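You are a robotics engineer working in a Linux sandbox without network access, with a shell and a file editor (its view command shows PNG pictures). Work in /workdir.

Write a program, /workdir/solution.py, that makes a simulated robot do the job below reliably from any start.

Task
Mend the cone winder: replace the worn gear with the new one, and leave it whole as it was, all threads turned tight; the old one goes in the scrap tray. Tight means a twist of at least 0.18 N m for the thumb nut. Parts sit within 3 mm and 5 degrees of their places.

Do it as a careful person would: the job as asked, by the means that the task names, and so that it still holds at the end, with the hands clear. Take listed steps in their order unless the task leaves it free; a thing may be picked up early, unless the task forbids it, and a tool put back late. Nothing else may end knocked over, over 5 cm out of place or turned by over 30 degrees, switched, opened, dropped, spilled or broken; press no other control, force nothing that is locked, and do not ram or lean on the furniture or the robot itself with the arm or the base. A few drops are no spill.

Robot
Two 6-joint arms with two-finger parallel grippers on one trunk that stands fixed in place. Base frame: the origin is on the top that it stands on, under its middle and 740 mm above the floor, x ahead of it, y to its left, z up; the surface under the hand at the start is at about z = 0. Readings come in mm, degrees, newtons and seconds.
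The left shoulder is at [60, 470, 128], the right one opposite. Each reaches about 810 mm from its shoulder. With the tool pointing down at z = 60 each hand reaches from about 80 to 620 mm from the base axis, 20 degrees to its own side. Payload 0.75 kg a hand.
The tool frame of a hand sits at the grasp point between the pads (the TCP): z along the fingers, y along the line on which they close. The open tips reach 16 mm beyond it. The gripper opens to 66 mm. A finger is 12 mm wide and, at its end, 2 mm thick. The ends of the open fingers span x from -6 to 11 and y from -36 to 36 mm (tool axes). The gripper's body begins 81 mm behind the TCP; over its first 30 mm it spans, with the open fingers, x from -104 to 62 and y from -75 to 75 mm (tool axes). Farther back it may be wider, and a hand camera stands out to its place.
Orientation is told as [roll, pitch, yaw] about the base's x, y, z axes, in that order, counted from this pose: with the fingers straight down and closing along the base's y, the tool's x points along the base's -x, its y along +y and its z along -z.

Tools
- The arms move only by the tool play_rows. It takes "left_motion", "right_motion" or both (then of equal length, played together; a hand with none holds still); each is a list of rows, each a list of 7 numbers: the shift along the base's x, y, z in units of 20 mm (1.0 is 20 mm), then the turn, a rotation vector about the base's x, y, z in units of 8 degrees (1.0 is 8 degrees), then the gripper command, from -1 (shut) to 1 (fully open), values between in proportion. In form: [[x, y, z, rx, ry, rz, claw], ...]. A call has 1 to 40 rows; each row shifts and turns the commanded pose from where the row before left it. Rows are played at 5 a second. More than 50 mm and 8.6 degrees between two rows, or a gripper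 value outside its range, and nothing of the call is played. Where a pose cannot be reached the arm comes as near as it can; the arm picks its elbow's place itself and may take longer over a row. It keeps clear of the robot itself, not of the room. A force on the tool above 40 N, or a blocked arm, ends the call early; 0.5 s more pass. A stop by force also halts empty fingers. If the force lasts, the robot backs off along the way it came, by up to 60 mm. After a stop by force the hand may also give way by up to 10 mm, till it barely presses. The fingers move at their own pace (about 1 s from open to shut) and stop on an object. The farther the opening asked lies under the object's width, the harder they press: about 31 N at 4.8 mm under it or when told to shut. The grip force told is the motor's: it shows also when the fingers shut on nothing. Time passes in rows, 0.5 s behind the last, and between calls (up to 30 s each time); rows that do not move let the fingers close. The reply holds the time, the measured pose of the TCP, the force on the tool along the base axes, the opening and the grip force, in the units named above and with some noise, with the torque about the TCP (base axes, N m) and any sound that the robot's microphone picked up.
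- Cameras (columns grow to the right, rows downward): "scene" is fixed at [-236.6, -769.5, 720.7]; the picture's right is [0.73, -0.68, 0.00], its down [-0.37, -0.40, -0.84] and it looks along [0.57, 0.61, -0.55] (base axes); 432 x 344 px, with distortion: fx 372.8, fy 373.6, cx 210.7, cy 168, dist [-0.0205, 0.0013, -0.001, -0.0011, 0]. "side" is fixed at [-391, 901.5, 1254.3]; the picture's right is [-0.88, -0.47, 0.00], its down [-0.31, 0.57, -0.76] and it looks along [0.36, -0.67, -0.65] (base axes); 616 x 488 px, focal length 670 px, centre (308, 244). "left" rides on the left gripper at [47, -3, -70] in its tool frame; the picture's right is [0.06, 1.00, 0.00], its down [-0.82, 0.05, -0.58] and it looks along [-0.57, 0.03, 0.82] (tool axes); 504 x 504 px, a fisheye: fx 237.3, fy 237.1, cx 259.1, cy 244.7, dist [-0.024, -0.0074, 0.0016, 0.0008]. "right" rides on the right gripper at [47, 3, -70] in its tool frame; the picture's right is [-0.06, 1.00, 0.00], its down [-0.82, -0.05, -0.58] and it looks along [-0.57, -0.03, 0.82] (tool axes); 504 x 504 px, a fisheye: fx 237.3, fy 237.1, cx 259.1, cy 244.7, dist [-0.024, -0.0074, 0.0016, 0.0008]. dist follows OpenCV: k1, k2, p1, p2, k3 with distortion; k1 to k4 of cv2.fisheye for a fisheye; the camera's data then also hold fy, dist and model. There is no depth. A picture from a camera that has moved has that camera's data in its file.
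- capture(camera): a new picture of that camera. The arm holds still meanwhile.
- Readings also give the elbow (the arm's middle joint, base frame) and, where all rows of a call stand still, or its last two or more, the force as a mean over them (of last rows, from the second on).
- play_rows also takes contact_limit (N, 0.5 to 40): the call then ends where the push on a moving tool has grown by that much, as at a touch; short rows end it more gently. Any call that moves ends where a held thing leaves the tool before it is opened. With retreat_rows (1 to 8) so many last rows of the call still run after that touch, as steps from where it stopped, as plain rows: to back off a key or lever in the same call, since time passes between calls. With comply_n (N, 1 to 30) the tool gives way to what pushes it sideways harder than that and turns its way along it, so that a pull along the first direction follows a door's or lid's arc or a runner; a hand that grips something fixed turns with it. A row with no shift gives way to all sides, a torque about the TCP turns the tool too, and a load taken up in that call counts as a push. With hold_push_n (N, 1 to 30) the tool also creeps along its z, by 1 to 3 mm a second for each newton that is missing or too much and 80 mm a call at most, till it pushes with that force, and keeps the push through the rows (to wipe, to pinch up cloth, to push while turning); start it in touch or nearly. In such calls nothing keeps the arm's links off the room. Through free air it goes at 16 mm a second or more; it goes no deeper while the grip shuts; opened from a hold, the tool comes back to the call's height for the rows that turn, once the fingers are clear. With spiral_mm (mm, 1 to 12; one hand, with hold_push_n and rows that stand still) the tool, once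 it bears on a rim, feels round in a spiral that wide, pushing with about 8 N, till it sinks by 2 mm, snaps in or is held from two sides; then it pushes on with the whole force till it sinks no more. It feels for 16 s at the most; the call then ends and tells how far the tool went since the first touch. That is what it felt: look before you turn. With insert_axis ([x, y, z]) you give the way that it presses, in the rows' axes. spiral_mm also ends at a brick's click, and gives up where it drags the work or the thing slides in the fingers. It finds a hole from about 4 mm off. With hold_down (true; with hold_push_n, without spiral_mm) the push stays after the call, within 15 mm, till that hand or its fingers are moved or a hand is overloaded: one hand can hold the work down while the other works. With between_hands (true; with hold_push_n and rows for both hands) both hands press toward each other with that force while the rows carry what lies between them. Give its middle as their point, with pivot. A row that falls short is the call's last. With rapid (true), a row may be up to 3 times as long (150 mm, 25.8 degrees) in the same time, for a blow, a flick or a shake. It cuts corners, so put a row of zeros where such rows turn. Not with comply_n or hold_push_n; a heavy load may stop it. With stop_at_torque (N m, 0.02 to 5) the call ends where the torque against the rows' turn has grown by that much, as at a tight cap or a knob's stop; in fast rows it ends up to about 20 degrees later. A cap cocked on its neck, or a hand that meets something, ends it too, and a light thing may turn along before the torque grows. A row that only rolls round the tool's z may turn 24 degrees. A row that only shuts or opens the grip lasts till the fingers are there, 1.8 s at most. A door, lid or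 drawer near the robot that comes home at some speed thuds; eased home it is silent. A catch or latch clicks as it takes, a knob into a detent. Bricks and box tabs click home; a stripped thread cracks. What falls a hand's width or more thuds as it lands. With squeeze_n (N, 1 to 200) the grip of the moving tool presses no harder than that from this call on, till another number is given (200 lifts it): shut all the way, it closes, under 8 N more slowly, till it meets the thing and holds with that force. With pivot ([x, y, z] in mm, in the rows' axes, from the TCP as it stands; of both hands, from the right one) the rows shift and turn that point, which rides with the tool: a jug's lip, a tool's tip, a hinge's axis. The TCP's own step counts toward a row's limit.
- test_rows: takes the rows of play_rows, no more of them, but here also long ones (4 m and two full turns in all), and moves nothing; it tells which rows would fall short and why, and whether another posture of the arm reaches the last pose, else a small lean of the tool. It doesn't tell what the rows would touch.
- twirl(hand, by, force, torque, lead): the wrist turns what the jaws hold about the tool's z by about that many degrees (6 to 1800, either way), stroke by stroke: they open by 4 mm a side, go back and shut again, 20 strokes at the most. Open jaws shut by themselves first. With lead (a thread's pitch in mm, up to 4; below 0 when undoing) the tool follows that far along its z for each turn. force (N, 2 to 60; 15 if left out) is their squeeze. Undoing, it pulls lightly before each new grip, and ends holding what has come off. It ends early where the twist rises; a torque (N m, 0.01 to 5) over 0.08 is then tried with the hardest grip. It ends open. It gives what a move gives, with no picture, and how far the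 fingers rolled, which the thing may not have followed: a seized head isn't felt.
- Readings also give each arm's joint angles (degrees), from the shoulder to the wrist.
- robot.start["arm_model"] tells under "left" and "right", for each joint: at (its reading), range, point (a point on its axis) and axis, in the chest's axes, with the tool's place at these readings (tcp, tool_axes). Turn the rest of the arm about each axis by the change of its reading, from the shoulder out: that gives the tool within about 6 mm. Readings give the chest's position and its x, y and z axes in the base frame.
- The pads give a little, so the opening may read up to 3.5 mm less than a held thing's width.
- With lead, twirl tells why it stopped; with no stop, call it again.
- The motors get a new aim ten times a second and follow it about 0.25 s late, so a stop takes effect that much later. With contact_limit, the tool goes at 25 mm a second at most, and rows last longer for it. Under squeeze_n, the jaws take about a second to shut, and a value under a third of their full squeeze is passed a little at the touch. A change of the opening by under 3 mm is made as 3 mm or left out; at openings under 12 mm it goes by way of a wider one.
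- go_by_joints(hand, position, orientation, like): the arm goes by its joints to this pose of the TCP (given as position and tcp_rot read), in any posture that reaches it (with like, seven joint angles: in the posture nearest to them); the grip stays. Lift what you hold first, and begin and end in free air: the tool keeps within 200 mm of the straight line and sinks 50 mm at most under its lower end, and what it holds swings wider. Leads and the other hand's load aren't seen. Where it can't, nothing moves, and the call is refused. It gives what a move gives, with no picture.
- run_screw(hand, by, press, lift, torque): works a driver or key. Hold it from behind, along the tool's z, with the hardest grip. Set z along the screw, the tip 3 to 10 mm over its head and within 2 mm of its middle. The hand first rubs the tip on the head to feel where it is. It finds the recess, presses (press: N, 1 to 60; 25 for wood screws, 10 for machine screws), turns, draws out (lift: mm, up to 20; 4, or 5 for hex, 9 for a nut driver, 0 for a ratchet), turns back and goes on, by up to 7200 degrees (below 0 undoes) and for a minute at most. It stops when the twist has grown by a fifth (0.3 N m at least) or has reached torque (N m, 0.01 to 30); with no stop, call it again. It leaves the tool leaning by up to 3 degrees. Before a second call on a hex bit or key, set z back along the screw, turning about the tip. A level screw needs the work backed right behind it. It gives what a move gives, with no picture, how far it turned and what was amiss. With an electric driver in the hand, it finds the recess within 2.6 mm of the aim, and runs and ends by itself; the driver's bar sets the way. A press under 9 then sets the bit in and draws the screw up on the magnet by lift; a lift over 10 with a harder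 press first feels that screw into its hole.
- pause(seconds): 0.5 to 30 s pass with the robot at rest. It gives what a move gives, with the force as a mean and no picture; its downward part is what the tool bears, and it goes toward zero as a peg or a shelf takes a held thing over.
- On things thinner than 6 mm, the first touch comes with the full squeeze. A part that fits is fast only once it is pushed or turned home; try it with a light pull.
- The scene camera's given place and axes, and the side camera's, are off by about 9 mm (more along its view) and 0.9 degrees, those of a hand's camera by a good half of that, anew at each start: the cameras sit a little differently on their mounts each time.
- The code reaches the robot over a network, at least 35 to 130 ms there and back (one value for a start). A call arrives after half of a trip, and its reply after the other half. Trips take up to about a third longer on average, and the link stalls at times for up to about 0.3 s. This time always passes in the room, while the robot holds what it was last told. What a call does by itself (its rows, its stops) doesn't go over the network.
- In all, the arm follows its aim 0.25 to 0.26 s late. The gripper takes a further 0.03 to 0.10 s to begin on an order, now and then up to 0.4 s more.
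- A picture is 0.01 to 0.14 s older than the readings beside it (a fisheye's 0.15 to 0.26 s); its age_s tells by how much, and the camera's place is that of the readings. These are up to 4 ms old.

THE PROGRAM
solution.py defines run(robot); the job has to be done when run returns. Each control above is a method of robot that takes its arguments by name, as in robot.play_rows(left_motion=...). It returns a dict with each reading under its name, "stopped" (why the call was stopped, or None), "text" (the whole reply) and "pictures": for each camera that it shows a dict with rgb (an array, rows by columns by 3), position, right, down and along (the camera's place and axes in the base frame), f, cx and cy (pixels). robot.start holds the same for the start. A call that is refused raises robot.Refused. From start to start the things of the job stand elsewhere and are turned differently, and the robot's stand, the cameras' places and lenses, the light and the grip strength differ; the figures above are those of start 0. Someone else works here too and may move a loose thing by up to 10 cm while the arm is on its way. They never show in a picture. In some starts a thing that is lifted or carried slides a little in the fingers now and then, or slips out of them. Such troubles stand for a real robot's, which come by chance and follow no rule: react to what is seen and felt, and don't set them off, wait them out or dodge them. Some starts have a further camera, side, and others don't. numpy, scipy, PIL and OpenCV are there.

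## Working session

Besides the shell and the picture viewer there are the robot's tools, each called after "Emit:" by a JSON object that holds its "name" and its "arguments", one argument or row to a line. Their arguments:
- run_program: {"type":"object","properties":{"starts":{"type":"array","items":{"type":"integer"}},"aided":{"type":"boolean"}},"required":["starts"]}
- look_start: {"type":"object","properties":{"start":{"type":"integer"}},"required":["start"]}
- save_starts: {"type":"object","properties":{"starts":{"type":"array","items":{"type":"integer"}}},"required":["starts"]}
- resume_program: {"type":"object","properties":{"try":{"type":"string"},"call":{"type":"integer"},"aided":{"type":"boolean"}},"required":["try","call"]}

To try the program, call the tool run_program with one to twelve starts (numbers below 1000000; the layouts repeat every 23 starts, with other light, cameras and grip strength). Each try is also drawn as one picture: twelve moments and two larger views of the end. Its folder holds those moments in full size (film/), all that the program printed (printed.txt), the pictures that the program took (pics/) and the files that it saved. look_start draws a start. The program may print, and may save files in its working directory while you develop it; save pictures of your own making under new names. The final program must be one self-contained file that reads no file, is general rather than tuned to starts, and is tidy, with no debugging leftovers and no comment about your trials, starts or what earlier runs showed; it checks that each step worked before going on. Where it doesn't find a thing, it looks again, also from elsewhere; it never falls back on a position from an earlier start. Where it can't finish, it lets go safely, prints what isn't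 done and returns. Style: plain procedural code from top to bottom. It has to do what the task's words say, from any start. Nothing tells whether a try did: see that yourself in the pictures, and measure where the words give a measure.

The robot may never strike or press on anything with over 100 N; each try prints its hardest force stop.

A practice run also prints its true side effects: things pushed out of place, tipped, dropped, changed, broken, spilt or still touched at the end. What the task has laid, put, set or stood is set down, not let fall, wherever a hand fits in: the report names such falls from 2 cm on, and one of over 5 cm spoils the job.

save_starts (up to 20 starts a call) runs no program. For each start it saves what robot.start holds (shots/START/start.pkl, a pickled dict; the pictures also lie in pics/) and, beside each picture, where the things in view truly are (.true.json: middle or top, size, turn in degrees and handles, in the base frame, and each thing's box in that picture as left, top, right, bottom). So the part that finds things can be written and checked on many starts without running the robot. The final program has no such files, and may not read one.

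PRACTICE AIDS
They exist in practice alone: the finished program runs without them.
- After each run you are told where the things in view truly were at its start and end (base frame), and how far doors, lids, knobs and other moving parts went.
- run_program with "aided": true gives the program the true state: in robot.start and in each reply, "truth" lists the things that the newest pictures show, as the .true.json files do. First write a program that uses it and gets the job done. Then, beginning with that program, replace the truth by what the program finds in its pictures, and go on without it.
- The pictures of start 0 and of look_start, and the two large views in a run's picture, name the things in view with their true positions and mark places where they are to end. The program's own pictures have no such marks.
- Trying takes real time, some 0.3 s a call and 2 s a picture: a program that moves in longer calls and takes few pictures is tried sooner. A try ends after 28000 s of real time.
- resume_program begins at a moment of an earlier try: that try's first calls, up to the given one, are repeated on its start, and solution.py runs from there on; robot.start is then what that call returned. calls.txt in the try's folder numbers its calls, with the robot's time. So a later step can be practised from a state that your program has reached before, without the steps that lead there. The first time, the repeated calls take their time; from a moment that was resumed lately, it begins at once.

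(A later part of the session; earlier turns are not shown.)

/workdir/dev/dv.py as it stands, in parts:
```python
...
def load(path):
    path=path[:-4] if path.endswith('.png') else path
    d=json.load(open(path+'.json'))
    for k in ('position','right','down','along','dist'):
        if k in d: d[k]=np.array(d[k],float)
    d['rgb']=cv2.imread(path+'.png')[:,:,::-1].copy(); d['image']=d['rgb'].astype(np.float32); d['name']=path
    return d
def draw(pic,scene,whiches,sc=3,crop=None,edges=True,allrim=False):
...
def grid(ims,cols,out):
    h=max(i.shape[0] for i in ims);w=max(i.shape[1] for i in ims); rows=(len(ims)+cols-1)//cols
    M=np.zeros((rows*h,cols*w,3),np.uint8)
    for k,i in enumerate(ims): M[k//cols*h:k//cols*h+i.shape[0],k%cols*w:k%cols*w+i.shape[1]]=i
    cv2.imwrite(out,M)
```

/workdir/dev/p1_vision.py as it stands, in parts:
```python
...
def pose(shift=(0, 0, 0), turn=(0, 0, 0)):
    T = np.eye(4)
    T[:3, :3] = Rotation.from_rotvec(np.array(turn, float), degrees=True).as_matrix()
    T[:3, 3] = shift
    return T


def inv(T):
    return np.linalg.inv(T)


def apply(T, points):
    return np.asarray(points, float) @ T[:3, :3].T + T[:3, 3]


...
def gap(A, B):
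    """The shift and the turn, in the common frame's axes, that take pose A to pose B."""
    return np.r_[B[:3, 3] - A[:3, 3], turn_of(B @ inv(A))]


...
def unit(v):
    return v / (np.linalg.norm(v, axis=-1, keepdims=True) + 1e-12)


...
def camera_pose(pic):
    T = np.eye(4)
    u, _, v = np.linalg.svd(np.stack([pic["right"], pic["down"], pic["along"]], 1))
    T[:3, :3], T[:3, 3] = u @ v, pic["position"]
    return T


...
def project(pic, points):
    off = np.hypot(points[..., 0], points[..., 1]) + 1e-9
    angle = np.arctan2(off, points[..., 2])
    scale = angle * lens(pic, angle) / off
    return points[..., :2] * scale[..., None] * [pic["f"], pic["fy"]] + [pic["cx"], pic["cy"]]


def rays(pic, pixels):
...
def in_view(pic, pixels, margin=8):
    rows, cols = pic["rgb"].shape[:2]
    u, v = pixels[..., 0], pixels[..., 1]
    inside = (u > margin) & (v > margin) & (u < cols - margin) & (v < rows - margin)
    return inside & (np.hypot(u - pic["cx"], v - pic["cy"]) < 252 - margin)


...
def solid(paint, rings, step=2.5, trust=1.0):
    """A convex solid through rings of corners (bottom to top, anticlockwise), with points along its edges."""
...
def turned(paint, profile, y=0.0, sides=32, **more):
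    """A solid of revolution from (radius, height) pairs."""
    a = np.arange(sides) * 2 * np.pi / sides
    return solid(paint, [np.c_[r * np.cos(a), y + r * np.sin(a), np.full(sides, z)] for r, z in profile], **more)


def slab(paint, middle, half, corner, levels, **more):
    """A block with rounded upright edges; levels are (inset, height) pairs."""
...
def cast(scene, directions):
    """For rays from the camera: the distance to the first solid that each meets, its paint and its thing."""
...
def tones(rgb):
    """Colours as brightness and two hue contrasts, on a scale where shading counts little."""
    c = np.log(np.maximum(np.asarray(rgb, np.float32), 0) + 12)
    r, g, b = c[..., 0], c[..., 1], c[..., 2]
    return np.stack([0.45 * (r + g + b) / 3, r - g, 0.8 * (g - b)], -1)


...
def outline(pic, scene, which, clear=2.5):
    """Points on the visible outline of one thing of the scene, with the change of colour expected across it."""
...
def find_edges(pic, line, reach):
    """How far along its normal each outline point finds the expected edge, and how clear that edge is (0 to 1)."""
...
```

View /workdir/v/a.png

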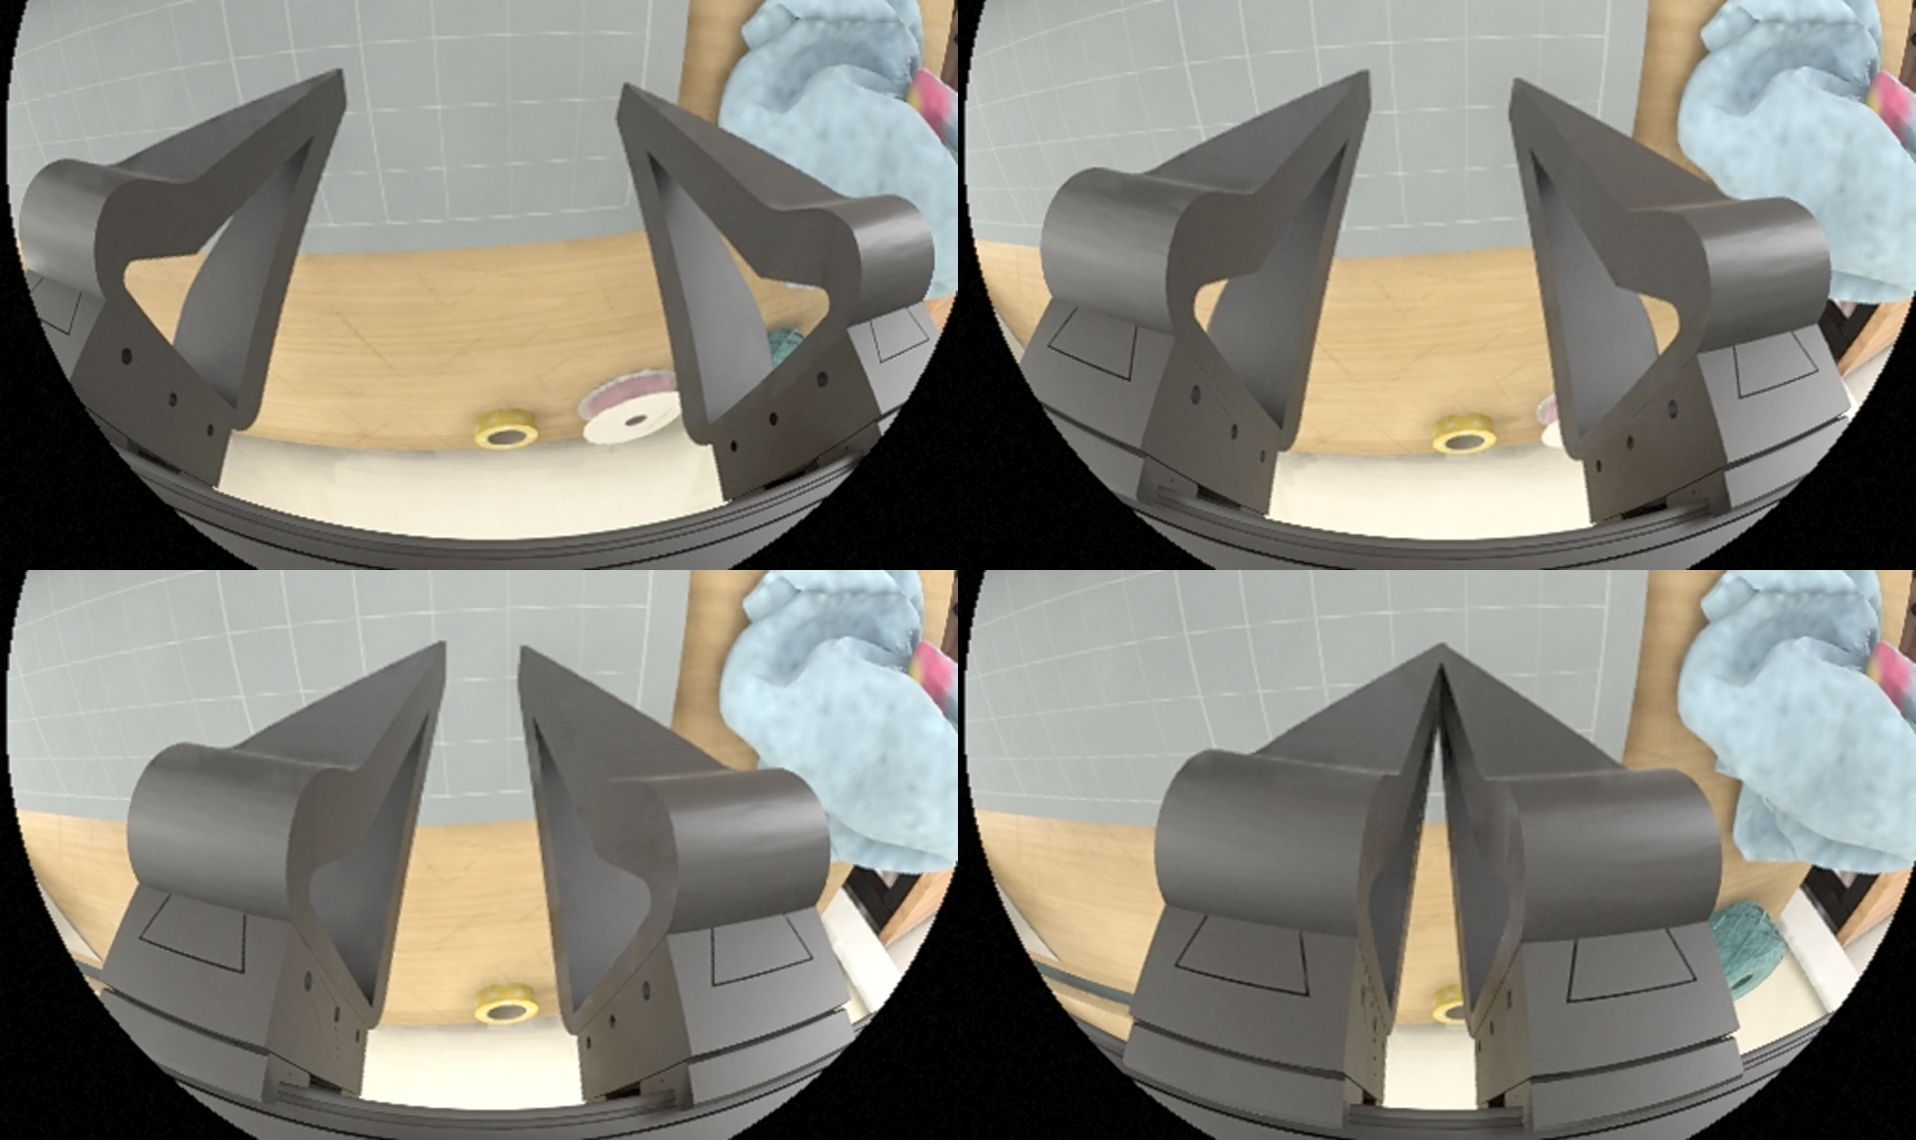

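```bash
cd /workdir; cat > dev/ba.py <<'E'
from dv import *
def edge_pts(s,M,edge,share):
    V=s['corners'].reshape(-1,M,3); N=np.roll(V,-1,1)
    start=np.r_[V.reshape(-1,3),V[:-1].reshape(-1,3)]; span=np.r_[(N-V).reshape(-1,3),(V[1:]-V[:-1]).reshape(-1,3)]
    return start[edge]+span[edge]*share[:,None]
def ringsize(s):
    n=len(s['corners']); return n-(len(s['normals'])-2)
def bundle(views,build,P,sig,rounds=(6,3,2,2),verbose=True):
    """views: dicts pic,g (group key), which(list), ctx; groups: pose dict G[g]=(T,T0,spread).
    build(P,view)-> list of (solids,Tlocal or None(fixed world: given Tcam))"""
    G=views[0]['G']; keys=list(G); names=[k for k in P if k in sig]; P0=dict(P)
    for reach in rounds:
        cor=[]
        for v in views:
            sc=[(s,G[g][0]@T if g is not None else T) for s,g,T in build(P,v)]
            for w in v['which']:
                L=outline(v['pic'],sc,w)
                if len(L['points'])<5: continue
                o,c=find_edges(v['pic'],L,reach); goal=L['pixels']+o[:,None]*L['normal']
                ed=np.array([sc[w][0][a]['edge'][b] for a,b in L['source']]); sh=np.array([sc[w][0][a]['share'][b] for a,b in L['source']])
                cor.append((v,w,L,goal,c,ed,sh))
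        def pts(P):
            cache={};out=[]
            for v,w,L,goal,c,ed,sh in cor:
                key=v.get('shape',id(v))
                if key not in cache: cache[key]=build(P,v)
                s,g,T=cache[key][w]; X_=np.zeros((len(ed),3))
                for a in np.unique(L['source'][:,0]):
                    m=L['source'][:,0]==a; X_[m]=edge_pts(s[a],ringsize(s[a]),ed[m],sh[m])
                out.append(apply(T,X_))
            return out
        base=pts(P); dP=[]
        for n in names:
            Q=dict(P);Q[n]+=0.01; dP.append([(a-b)/0.01 for a,b in zip(pts(Q),base)])
        gs=[build(P,c[0])[c[1]][1] for c in cor]
        x=np.zeros(len(names))
        for tol in np.maximum(reach*np.array([0.6,0.4,0.25,0.15,0.15]),0.5):
            n=len(names)+6*len(keys); H=np.zeros((n,n)); b=np.zeros(n); allm=[]
            for i,(v,w,L,goal,c,ed,sh) in enumerate(cor):
                g=gs[i]; T=G[g][0]; X_=base[i]+sum(d[i]*xx for d,xx in zip(dP,x))
                f=lambda T,X_:((project(v['pic'],apply(T,X_))-goal)*L['normal']).sum(1)
                m=f(T,X_); J=np.array([(f(T,X_+0.01*d[i])-m)/0.01 for d in dP]+[(f(T@pose(e[:3],e[3:]),X_)-m)/0.01 for e in 0.01*np.eye(6)]).T
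                wt=L['trust']*c/(1+(m/tol)**2)**1.5/(4*tol)**2
                idx=np.r_[np.arange(len(names)),len(names)+6*keys.index(g)+np.arange(6)]
                H[np.ix_(idx,idx)]+=J.T@(J*wt[:,None]); b[idx]-=J.T@(wt*m); allm.append(m[c>0])
            for j,nm in enumerate(names):
                H[j,j]+=1/sig[nm]**2; b[j]-=(P[nm]+x[j]-P0[nm])/sig[nm]**2
            for j,g in enumerate(keys):
                T,T0,sp=G[g]; idx=len(names)+6*j+np.arange(6); H[idx,idx]+=1/np.array(sp,float)**2; b[idx]-=gap(np.eye(4),inv(T0)@T)/np.array(sp,float)**2
            d=np.linalg.solve(H,b); x+=d[:len(names)]
            for j,g in enumerate(keys):
                e=d[len(names)+6*j:][:6]; G[g]=(G[g][0]@pose(e[:3],e[3:]),)+G[g][1:]
        for j,nm in enumerate(names): P[nm]+=x[j]
        m=np.concatenate(allm); sd=np.sqrt(np.diag(np.linalg.inv(H)))
        if verbose: print('reach',reach,'n',len(m),'mad',np.median(np.abs(m)).round(3),'in1',(np.abs(m)<1).mean().round(2))
    print(', '.join(f'{nm}={P[nm]:.2f}({sd[j]:.2f})' for j,nm in enumerate(names)))
    return P
E
cat > dev/fitfing.py <<'E'
from ba import *
import glob,pickle
R0=np.diag([-1.,1,-1])
def tool(r,h):
    T=np.eye(4);T[:3,:3]=Rotation.from_euler('xyz',r[h+'_tcp_rot'],degrees=True).as_matrix()@R0;T[:3,3]=r[h+'_position'];return T
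P=dict(x0=-6,x1=6,yi=0.,yo=2.,zt=16.,x0b=-10,x1b=18,yib=2.,yob=18.,x0c=-12.,yic=3.)
sig=dict(x0=1,x1=1,yi=1,yo=1,x0b=5,x1b=5,yib=3,yob=6)
def fing(P,w):
    out=[]
    for s in (1,-1):
        rings=[]
        for z,x0,x1,yi,yo in ((-24,P['x0b'],P['x1b'],P['yib'],P['yob']),(P['zt'],P['x0'],P['x1'],P['yi'],P['yo'])):
            ys=sorted([s*(w/2+yi),s*(w/2+yo)])
            rings.append([[x0,ys[0],z],[x1,ys[0],z],[x1,ys[1],z],[x0,ys[1],z]])
        out.append(solid('finger',rings,step=1.0))
        ys=sorted([s*(w/2+1),s*(w/2+25)])
        out.append(solid('finger',[[[x0,ys[0],z],[x1,ys[0],z],[x1,ys[1],z],[x0,ys[1],z]] for z,x0,x1 in ((-90,-20,30),(-40,-14,33),(-23,-10,18))],trust=0,step=50))
    return out
G={};views=[]
def add(pic,g,w,M):
    if g not in G: G[g]=(inv(M),inv(M),[3,3,3,.35,.35,.35])
    views.append(dict(pic=pic,g=g,w=w,which=[0],G=G,shape=w))
Ms={}
for s in range(26):
    st=pickle.load(open(f'shots/{s}/start.pkl','rb'))
    for h in ('left','right'):
        p=load(f'shots/{s}/pics/000_{h}'); M=inv(tool(st,h))@camera_pose(p); Ms[s,h]=M
        if s<3: print(s,h,M[:3,3],M[:3,:3].T.ravel().round(3),p['f'],p['cx'],p['cy'],p['dist'],p['rgb'].shape)
        add(p,(s,h),66,M)
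for s in (0,5):
    for h in ('left','right'):
        f=sorted(glob.glob(f'runs/004_start{s}/pics/*_{h}.png'))[1:8]
        for x,w in zip(f,(66,49.5,33,17.1,0,33,66)):
            if w in (66,33,17.1,49.5): add(load(x),(s,h),w,Ms[s,h])
bg=[slab('mat',(0,0),(2000,2000),1,[(0,200),(0,210)],trust=0,step=1e4)]
import functools
def build(P,v): return [(fing(P,v['w']),v['g'],np.eye(4)),(bg,v['g'],np.eye(4))]
bundle(views,build,P,sig,rounds=(14,10,6,3,2,2))
D=np.array([gap(Ms[g],inv(G[g][0])) for g in G]);print(D[:12]);print(D.mean(0),D.std(0))
pickle.dump({g:inv(G[g][0]) for g in G},open('dev/mounts.pkl','wb'))
ims=[draw(v['pic'],[(s,G[g][0]) for s,g,T in build(P,v)],[0],sc=2.5,crop=(60,180,450,330)) for v in (views[0],views[3],views[8],views[13],views[54],views[55])]
grid(ims,2,'v/a.png')
E
time python3 dev/fitfing.py
```

```text
0 left [ 46.91  -3.12 -70.24] [ 0.06  1.   -0.   -0.82  0.05 -0.57 -0.57  0.04  0.82] 237.3 259.1 244.7 [-0.02 -0.01  0.    0.  ] (504, 504, 3)
0 right [ 47.23   2.95 -69.75] [-0.06  1.   -0.   -0.82 -0.05 -0.58 -0.57 -0.03  0.82] 237.3 259.1 244.7 [-0.02 -0.01  0.    0.  ] (504, 504, 3)
1 left [ 46.89  -2.94 -70.41] [ 0.06  1.   -0.   -0.82  0.05 -0.57 -0.57  0.04  0.82] 237.3 259.1 244.7 [-0.02 -0.01  0.    0.  ] (504, 504, 3)
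1 right [ 46.81   3.19 -69.82] [-0.06  1.   -0.   -0.82 -0.05 -0.57 -0.57 -0.03  0.82] 237.3 259.1 244.7 [-0.02 -0.01  0.    0.  ] (504, 504, 3)
2 left [ 47.09  -3.02 -70.32] [ 0.06  1.    0.   -0.82  0.05 -0.57 -0.57  0.03  0.82] 237.3 259.1 244.7 [-0.02 -0.01  0.    0.  ] (504, 504, 3)
2 right [ 47.03   2.79 -69.63] [-0.06  1.   -0.   -0.82 -0.05 -0.57 -0.57 -0.04  0.82] 237.3 259.1 244.7 [-0.02 -0.01  0.    0.  ] (504, 504, 3)
reach 14 n 11762 mad 0.62 in1 0.65
reach 10 n 11641 mad 0.306 in1 0.85
reach 6 n 11405 mad 0.202 in1 0.92
reach 3 n 11099 mad 0.155 in1 0.96
reach 2 n 10875 mad 0.143 in1 0.99
reach 2 n 11019 mad 0.141 in1 0.99
x0=-2.83(0.37), x1=7.10(0.37), yi=-0.01(0.06), yo=1.61(0.21), x0b=-16.83(0.46), x1b=15.04(0.49), yib=3.77(0.13), yob=19.20(1.03)
[[ 5.66  1.91 -5.47 -0.3  -0.03 -0.03]
 [ 3.34 -2.63 -5.65 -0.17  0.05  0.53]
 [-0.32  2.73 -0.   -0.09 -0.02  0.02]
 [-4.97  2.83  2.24  0.08  0.09  0.05]
 [-0.22  2.46  3.98 -0.07  0.05  0.2 ]
 [-0.65 -0.29  3.29 -0.09  0.03  0.25]
 [ 1.46  3.45 -2.14 -0.14  0.05  0.16]
 [-3.57 -1.81  1.3   0.02  0.09 -0.07]
 [-1.63  1.97 -0.03 -0.07 -0.05  0.01]
 [-4.8  -2.62  0.55  0.    0.14 -0.  ]
 [ 2.69 -1.45 -2.44 -0.38  0.34  0.02]
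 [ 2.51 -1.23 -2.2   0.29 -0.04 -0.08]]
[-0.67  0.26  0.12 -0.04 -0.    0.04] [3.13 2.37 2.74 0.12 0.07 0.16]
real	0m5.378s
user	0m5.556s
sys	0m0.499s
```

View /workdir/v/a.png

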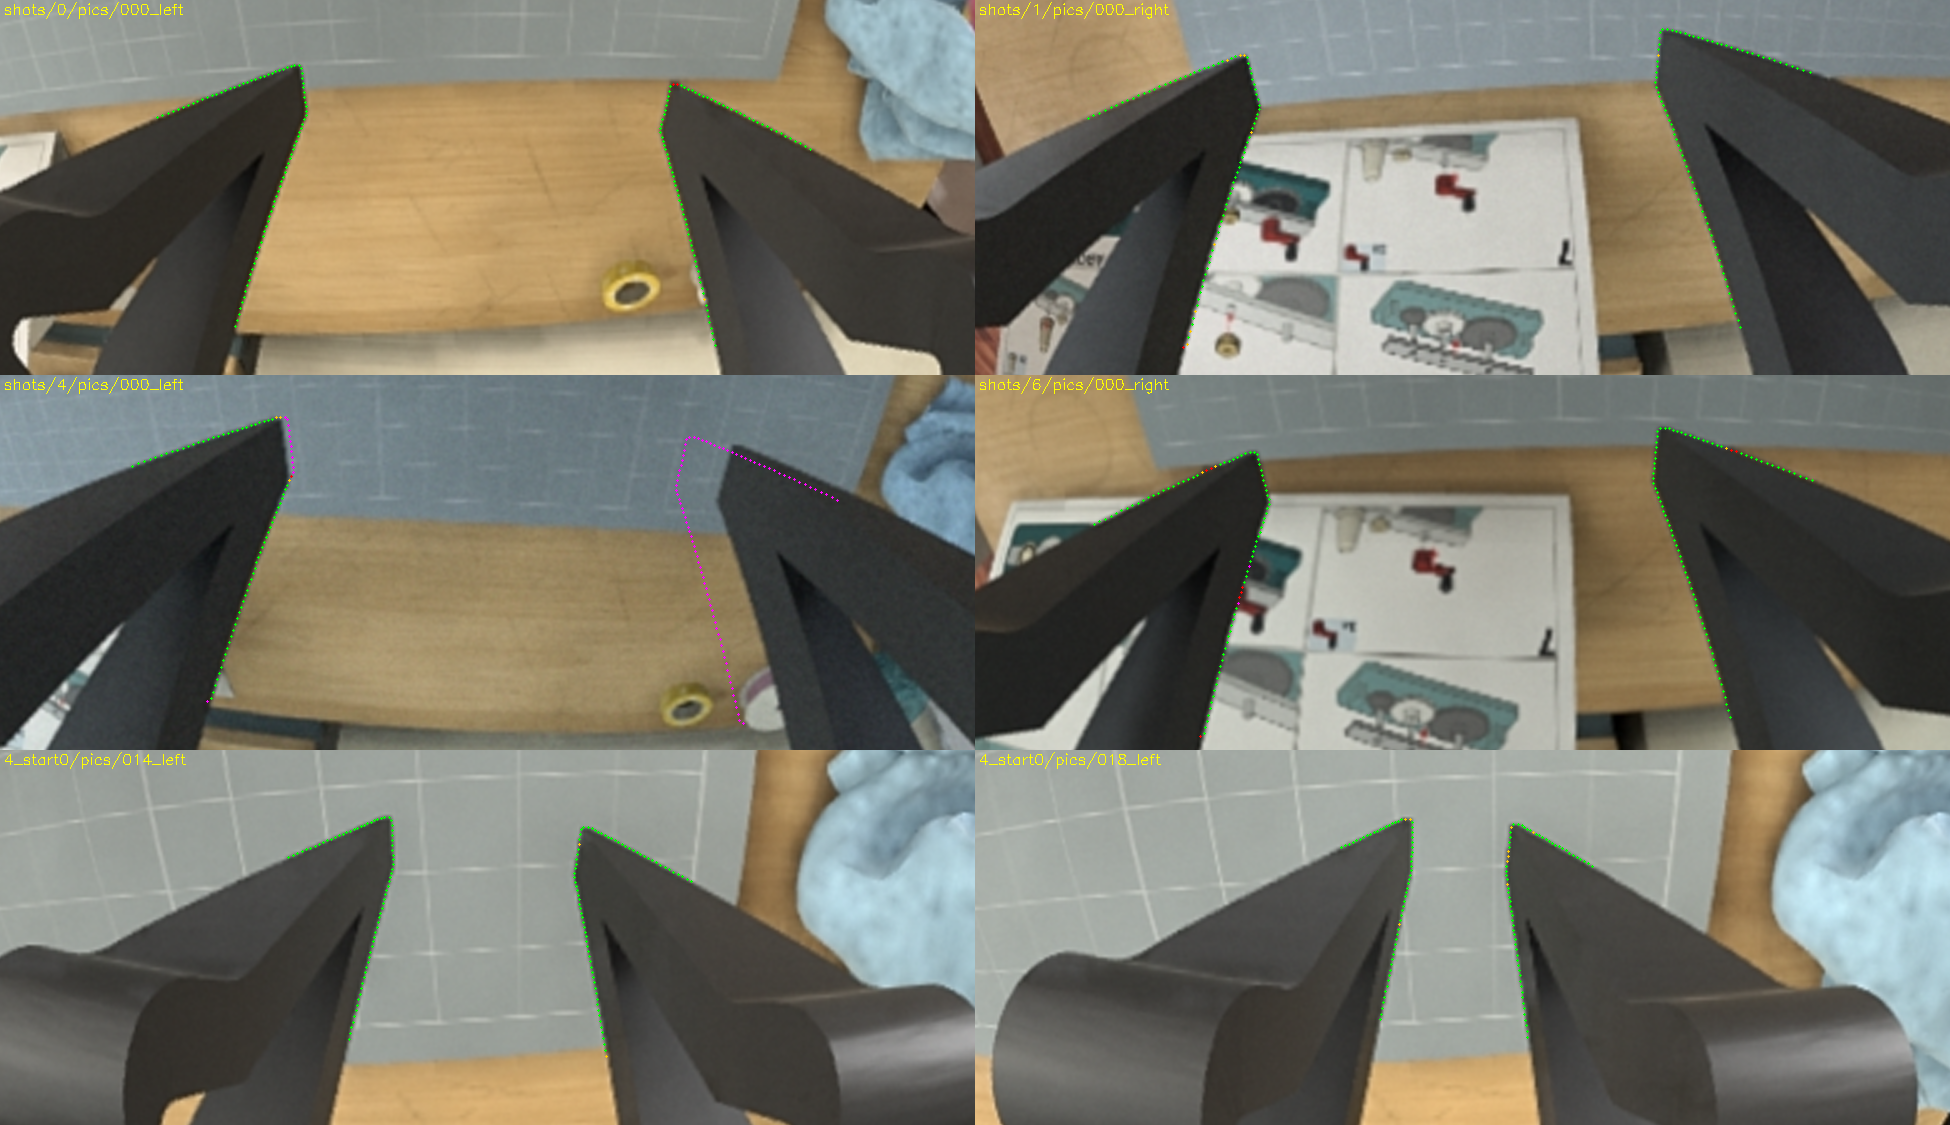

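```bash
cd /workdir; cat > dev/fitworld.py <<'E'
from ba import *
import glob,pickle
def fingers(w):
    out=[]
    for s in (1,-1):
        def ring(z,x0,x1,yi,yo):
            ys=sorted([s*(w/2+yi),s*(w/2+yo)]); return [[x0,ys[0],z],[x1,ys[0],z],[x1,ys[1],z],[x0,ys[1],z]]
        out.append(solid('finger',[ring(-24,-16.8,15,3.8,19.2),ring(16,-2.8,7.1,0,1.6)],step=1.0))
        out.append(solid('finger',[ring(-85,-40,32,3,34),ring(-23,-17,15,3,20)],trust=0,step=99))
        out.append(solid('finger',[ring(-52,0,34,3,32),ring(-36,0,36,3,30),ring(-24,0,29,3,28)],trust=0,step=99))
    out.append(solid('finger',[[[-104,-75,z],[40,-75,z],[40,75,z],[-104,75,z]] for z in (-120,-78)],trust=0,step=999))
    return out
P=dict(bx=52,by=122,bc=12,bt=27,bf=2,dx=140,dy=360,dcx=65,dcy=-80,rx=15,ry=116,r0=57,r1=67,px=13,py=5,pc=111,nr=13.3,n0=72,n1=83,cr=8,hr=13,h1=95,fr=23,f1=73,c0=18,c1=13.5,c2=135,c3=9,gt=42,kr=7.5,ky=112,ax=8,a0=86,a1=93,ay=118,kr0=5,kz=116,kr1=4.5,dh=10)
sig=dict(bx=1,by=1,bc=4,bt=4,bf=1,dx=1,dy=1,dcx=1,dcy=1,rx=.5,ry=.5,r0=.5,px=3,py=2,pc=3,nr=1,n0=2,n1=.5,cr=2,hr=1,h1=3,fr=1,f1=2,c0=2,c1=2,c2=2,c3=2,kr=1,ky=2,ax=2,a0=2,a1=2,ay=2,kr0=1,kz=2,kr1=1,dh=2)
def world(P):
    f=P['bf']
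    return [slab('mat',(P['dcx'],P['dcy']),(P['dx'],P['dy']),0.1,[(0,10),(0,11)],step=5),
     slab('teal',(0,20),(P['bx'],P['by']),P['bc'],[(f,11),(0.3*f,11+.3*f),(0,11+f),(0,P['bt']-f),(.3*f,P['bt']-.3*f),(f,P['bt'])]),
     slab('teal',(0,20+P['pc']),(P['px'],P['py']),1,[(0,27),(0,57)]),slab('teal',(0,20-P['pc']),(P['px'],P['py']),1,[(0,27),(0,57)]),
     slab('steel',(0,20),(P['rx'],P['ry']),0.1,[(0,P['r0']),(0,P['r1'])]),
     turned('black',[(42,32),(42,P['gt'])],72,trust=0),turned('black',[(20,32),(20,P['gt'])],-50,trust=0),turned('yellow',[(34,32),(34,P['gt'])],0,trust=0),
     turned('black',[(P['dh'],42),(P['dh'],56)],72),turned('black',[(P['dh'],42),(P['dh'],56)],-50),turned('yellow',[(10,42),(10,56)],0,trust=0),
     turned('brass',[(P['nr'],P['n0']),(P['nr'],P['n1']-1),(P['nr']-1,P['n1'])]),turned('brass',[(P['cr'],67),(P['cr'],P['n0'])]),
     turned('red',[(P['hr']-.7,69),(P['hr'],69.7),(P['hr'],P['h1']-.7),(P['hr']-.7,P['h1'])],72),
     slab('red',(0,(72+P['ay'])/2),(P['ax'],(P['ay']-72)/2),2,[(0,P['a0']),(0,P['a1'])]),
     turned('black',[(P['kr0'],93),(P['kr']-.5,101),(P['kr'],P['kz']),(P['kr1'],123)],P['ky']),
     turned('cream',[(P['fr']-.7,69),(P['fr'],69.7),(P['fr'],P['f1']-.7),(P['fr']-.7,P['f1'])],-50),
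     turned('cream',[(P['c0'],73),(P['c0']-.001,84),(P['c1'],P['c2']),(P['c3'],139)],-50)]
mounts=pickle.load(open('dev/mounts.pkl','rb'))
F=fingers(66)
def teal_mask(pic):
    t=tones(cv2.GaussianBlur(pic['image'],(0,0),1.2)); return (t[...,1]<-0.38)&(np.abs(t[...,2])<0.2)
def coarse(pic,W,T,Tf):
    g=np.stack(np.meshgrid(np.arange(4,500,4),np.arange(4,400,4)),-1).reshape(-1,2); g=g[in_view(pic,g)]; R=rays(pic,g)
    m=teal_mask(pic)[g[:,1],g[:,0]]
    for i in range(4):
        d,p,t=cast([(W,T),(F,Tf)],R); a=unit(R[p==PAINT_NUMBER['teal']].mean(0)); k=m&(R@a>0.6); b=unit(R[k].mean(0))
        T=pose(turn=np.degrees(np.cross(a,b)))@T
    return T
if __name__=='__main__':
    G={};views=[];W=world(P)
    files=[(0,f) for f in sorted(glob.glob('runs/003_start0/pics/*_left.png'))]+[(s,f) for s in (0,5) for h in ('left','right') for f in sorted(glob.glob(f'runs/004_start{s}/pics/*_{h}.png'))[8:]]
    for s,f in files:
        p=load(f);h='left' if 'left' in f else 'right'; Tf=inv(mounts[s,h])
        T=inv(camera_pose(p))@pose((255,10,0)); T=coarse(p,W,T,Tf)
        T,n,sh=fit(p,[(W,T),(F,Tf)],0,[20,20,20,4,4,4],(20,14,10,6,3,2),about=(0,0,60))
        print(f[5:],n,round(sh,2),gap(camera_pose(p),pose((255,10,0))@inv(T))) if sh<0.6 else 0
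        if sh>0.5: G[f]=(T,T,[20,20,20,4,4,4]); views.append(dict(pic=p,g=f,Tf=Tf,which=[0],G=G))
    cache={}
    def build(P,v):
        k=tuple(P.values())
        if k not in cache: cache.clear(); cache[k]=world(P)
        return [(cache[k],v['g'],np.eye(4)),(F,None,v['Tf'])]
    bundle(views,build,P,sig,rounds=(5,4,3,2,2))
    pickle.dump((P,{g:G[g][0] for g in G}),open('dev/world.pkl','wb'))
    ims=[draw(v['pic'],[(world(P),G[v['g']][0]),(F,v['Tf'])],[0],sc=2.4,crop=(50,70,450,400)) for v in (views[3],views[4],views[6],views[10])]
    grid(ims,2,'v/a.png')
E
time python3 dev/fitworld.py
```

```text
003_start0/pics/000_left.png 200 0.27 [-0.77 -9.93  1.4  -0.47 -1.9   0.21]
003_start0/pics/036_left.png 201 0.41 [ -3.56 -17.91   2.99   3.56  -4.34  -4.5 ]
003_start0/pics/038_left.png 139 0.3 [  2.12  -1.32  -1.67  -6.72  -3.74 -11.73]
003_start0/pics/040_left.png 57 0.14 [ 1.   -1.55 -4.83  4.79 -5.45  6.24]
003_start0/pics/043_left.png 269 0.59 [-4.9   8.    0.85  3.38 -4.4  -3.83]
003_start0/pics/047_left.png 387 0.54 [-11.07 -19.05   0.06   4.29  -4.54  -3.6 ]
004_start0/pics/044_left.png 186 0.24 [ 3.11 -1.91  5.8  -3.15 -3.31 -1.55]
004_start0/pics/047_left.png 151 0.25 [  3.09  -3.65  10.92 -15.46  -4.86   4.14]
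004_start0/pics/052_left.png 221 0.28 [ 2.8  -1.51 -5.22 -5.79 -0.96  0.7 ]
004_start0/pics/099_right.png 322 0.44 [-17.09 -28.54   1.74   1.38  -2.8    0.11]
004_start0/pics/101_right.png 150 0.26 [ -3.44 -13.87   5.58 -13.96  -0.37   4.89]
004_start5/pics/047_left.png 265 0.39 [ 2.38 -4.53  6.26 -6.16  1.11  2.81]
004_start5/pics/102_right.png 243 0.39 [ 1.88 -8.17  2.42 -9.83 -2.28  1.37]
reach 5 n 28067 mad 0.243 in1 0.91
reach 4 n 27751 mad 0.228 in1 0.92
reach 3 n 27557 mad 0.22 in1 0.93
reach 2 n 27328 mad 0.214 in1 0.94
reach 2 n 27321 mad 0.215 in1 0.94
bx=51.18(0.10), by=120.77(0.23), bc=14.56(0.41), bt=30.56(0.47), bf=2.58(0.52), dx=139.04(0.14), dy=359.67(0.60), dcx=64.65(0.15), dcy=-80.37(0.59), rx=15.01(0.04), ry=115.97(0.14), r0=56.75(0.22), px=15.39(0.71), py=4.77(1.69), pc=110.48(1.81), nr=13.51(0.10), n0=72.23(0.52), n1=83.11(0.31), cr=8.40(0.92), hr=12.98(0.07), h1=94.34(0.32), fr=23.19(0.07), f1=72.71(0.46), c0=18.21(0.18), c1=12.64(0.12), c2=134.34(0.36), c3=8.53(0.46), kr=8.47(0.09), ky=110.33(0.23), ax=7.67(0.14), a0=87.16(0.66), a1=92.36(0.53), ay=118.50(0.68), kr0=4.50(0.21), kz=118.41(0.40), kr1=4.50(0.30), dh=10.39(1.30)
real	0m22.008s
user	0m38.026s
sys	0m1.959s
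```

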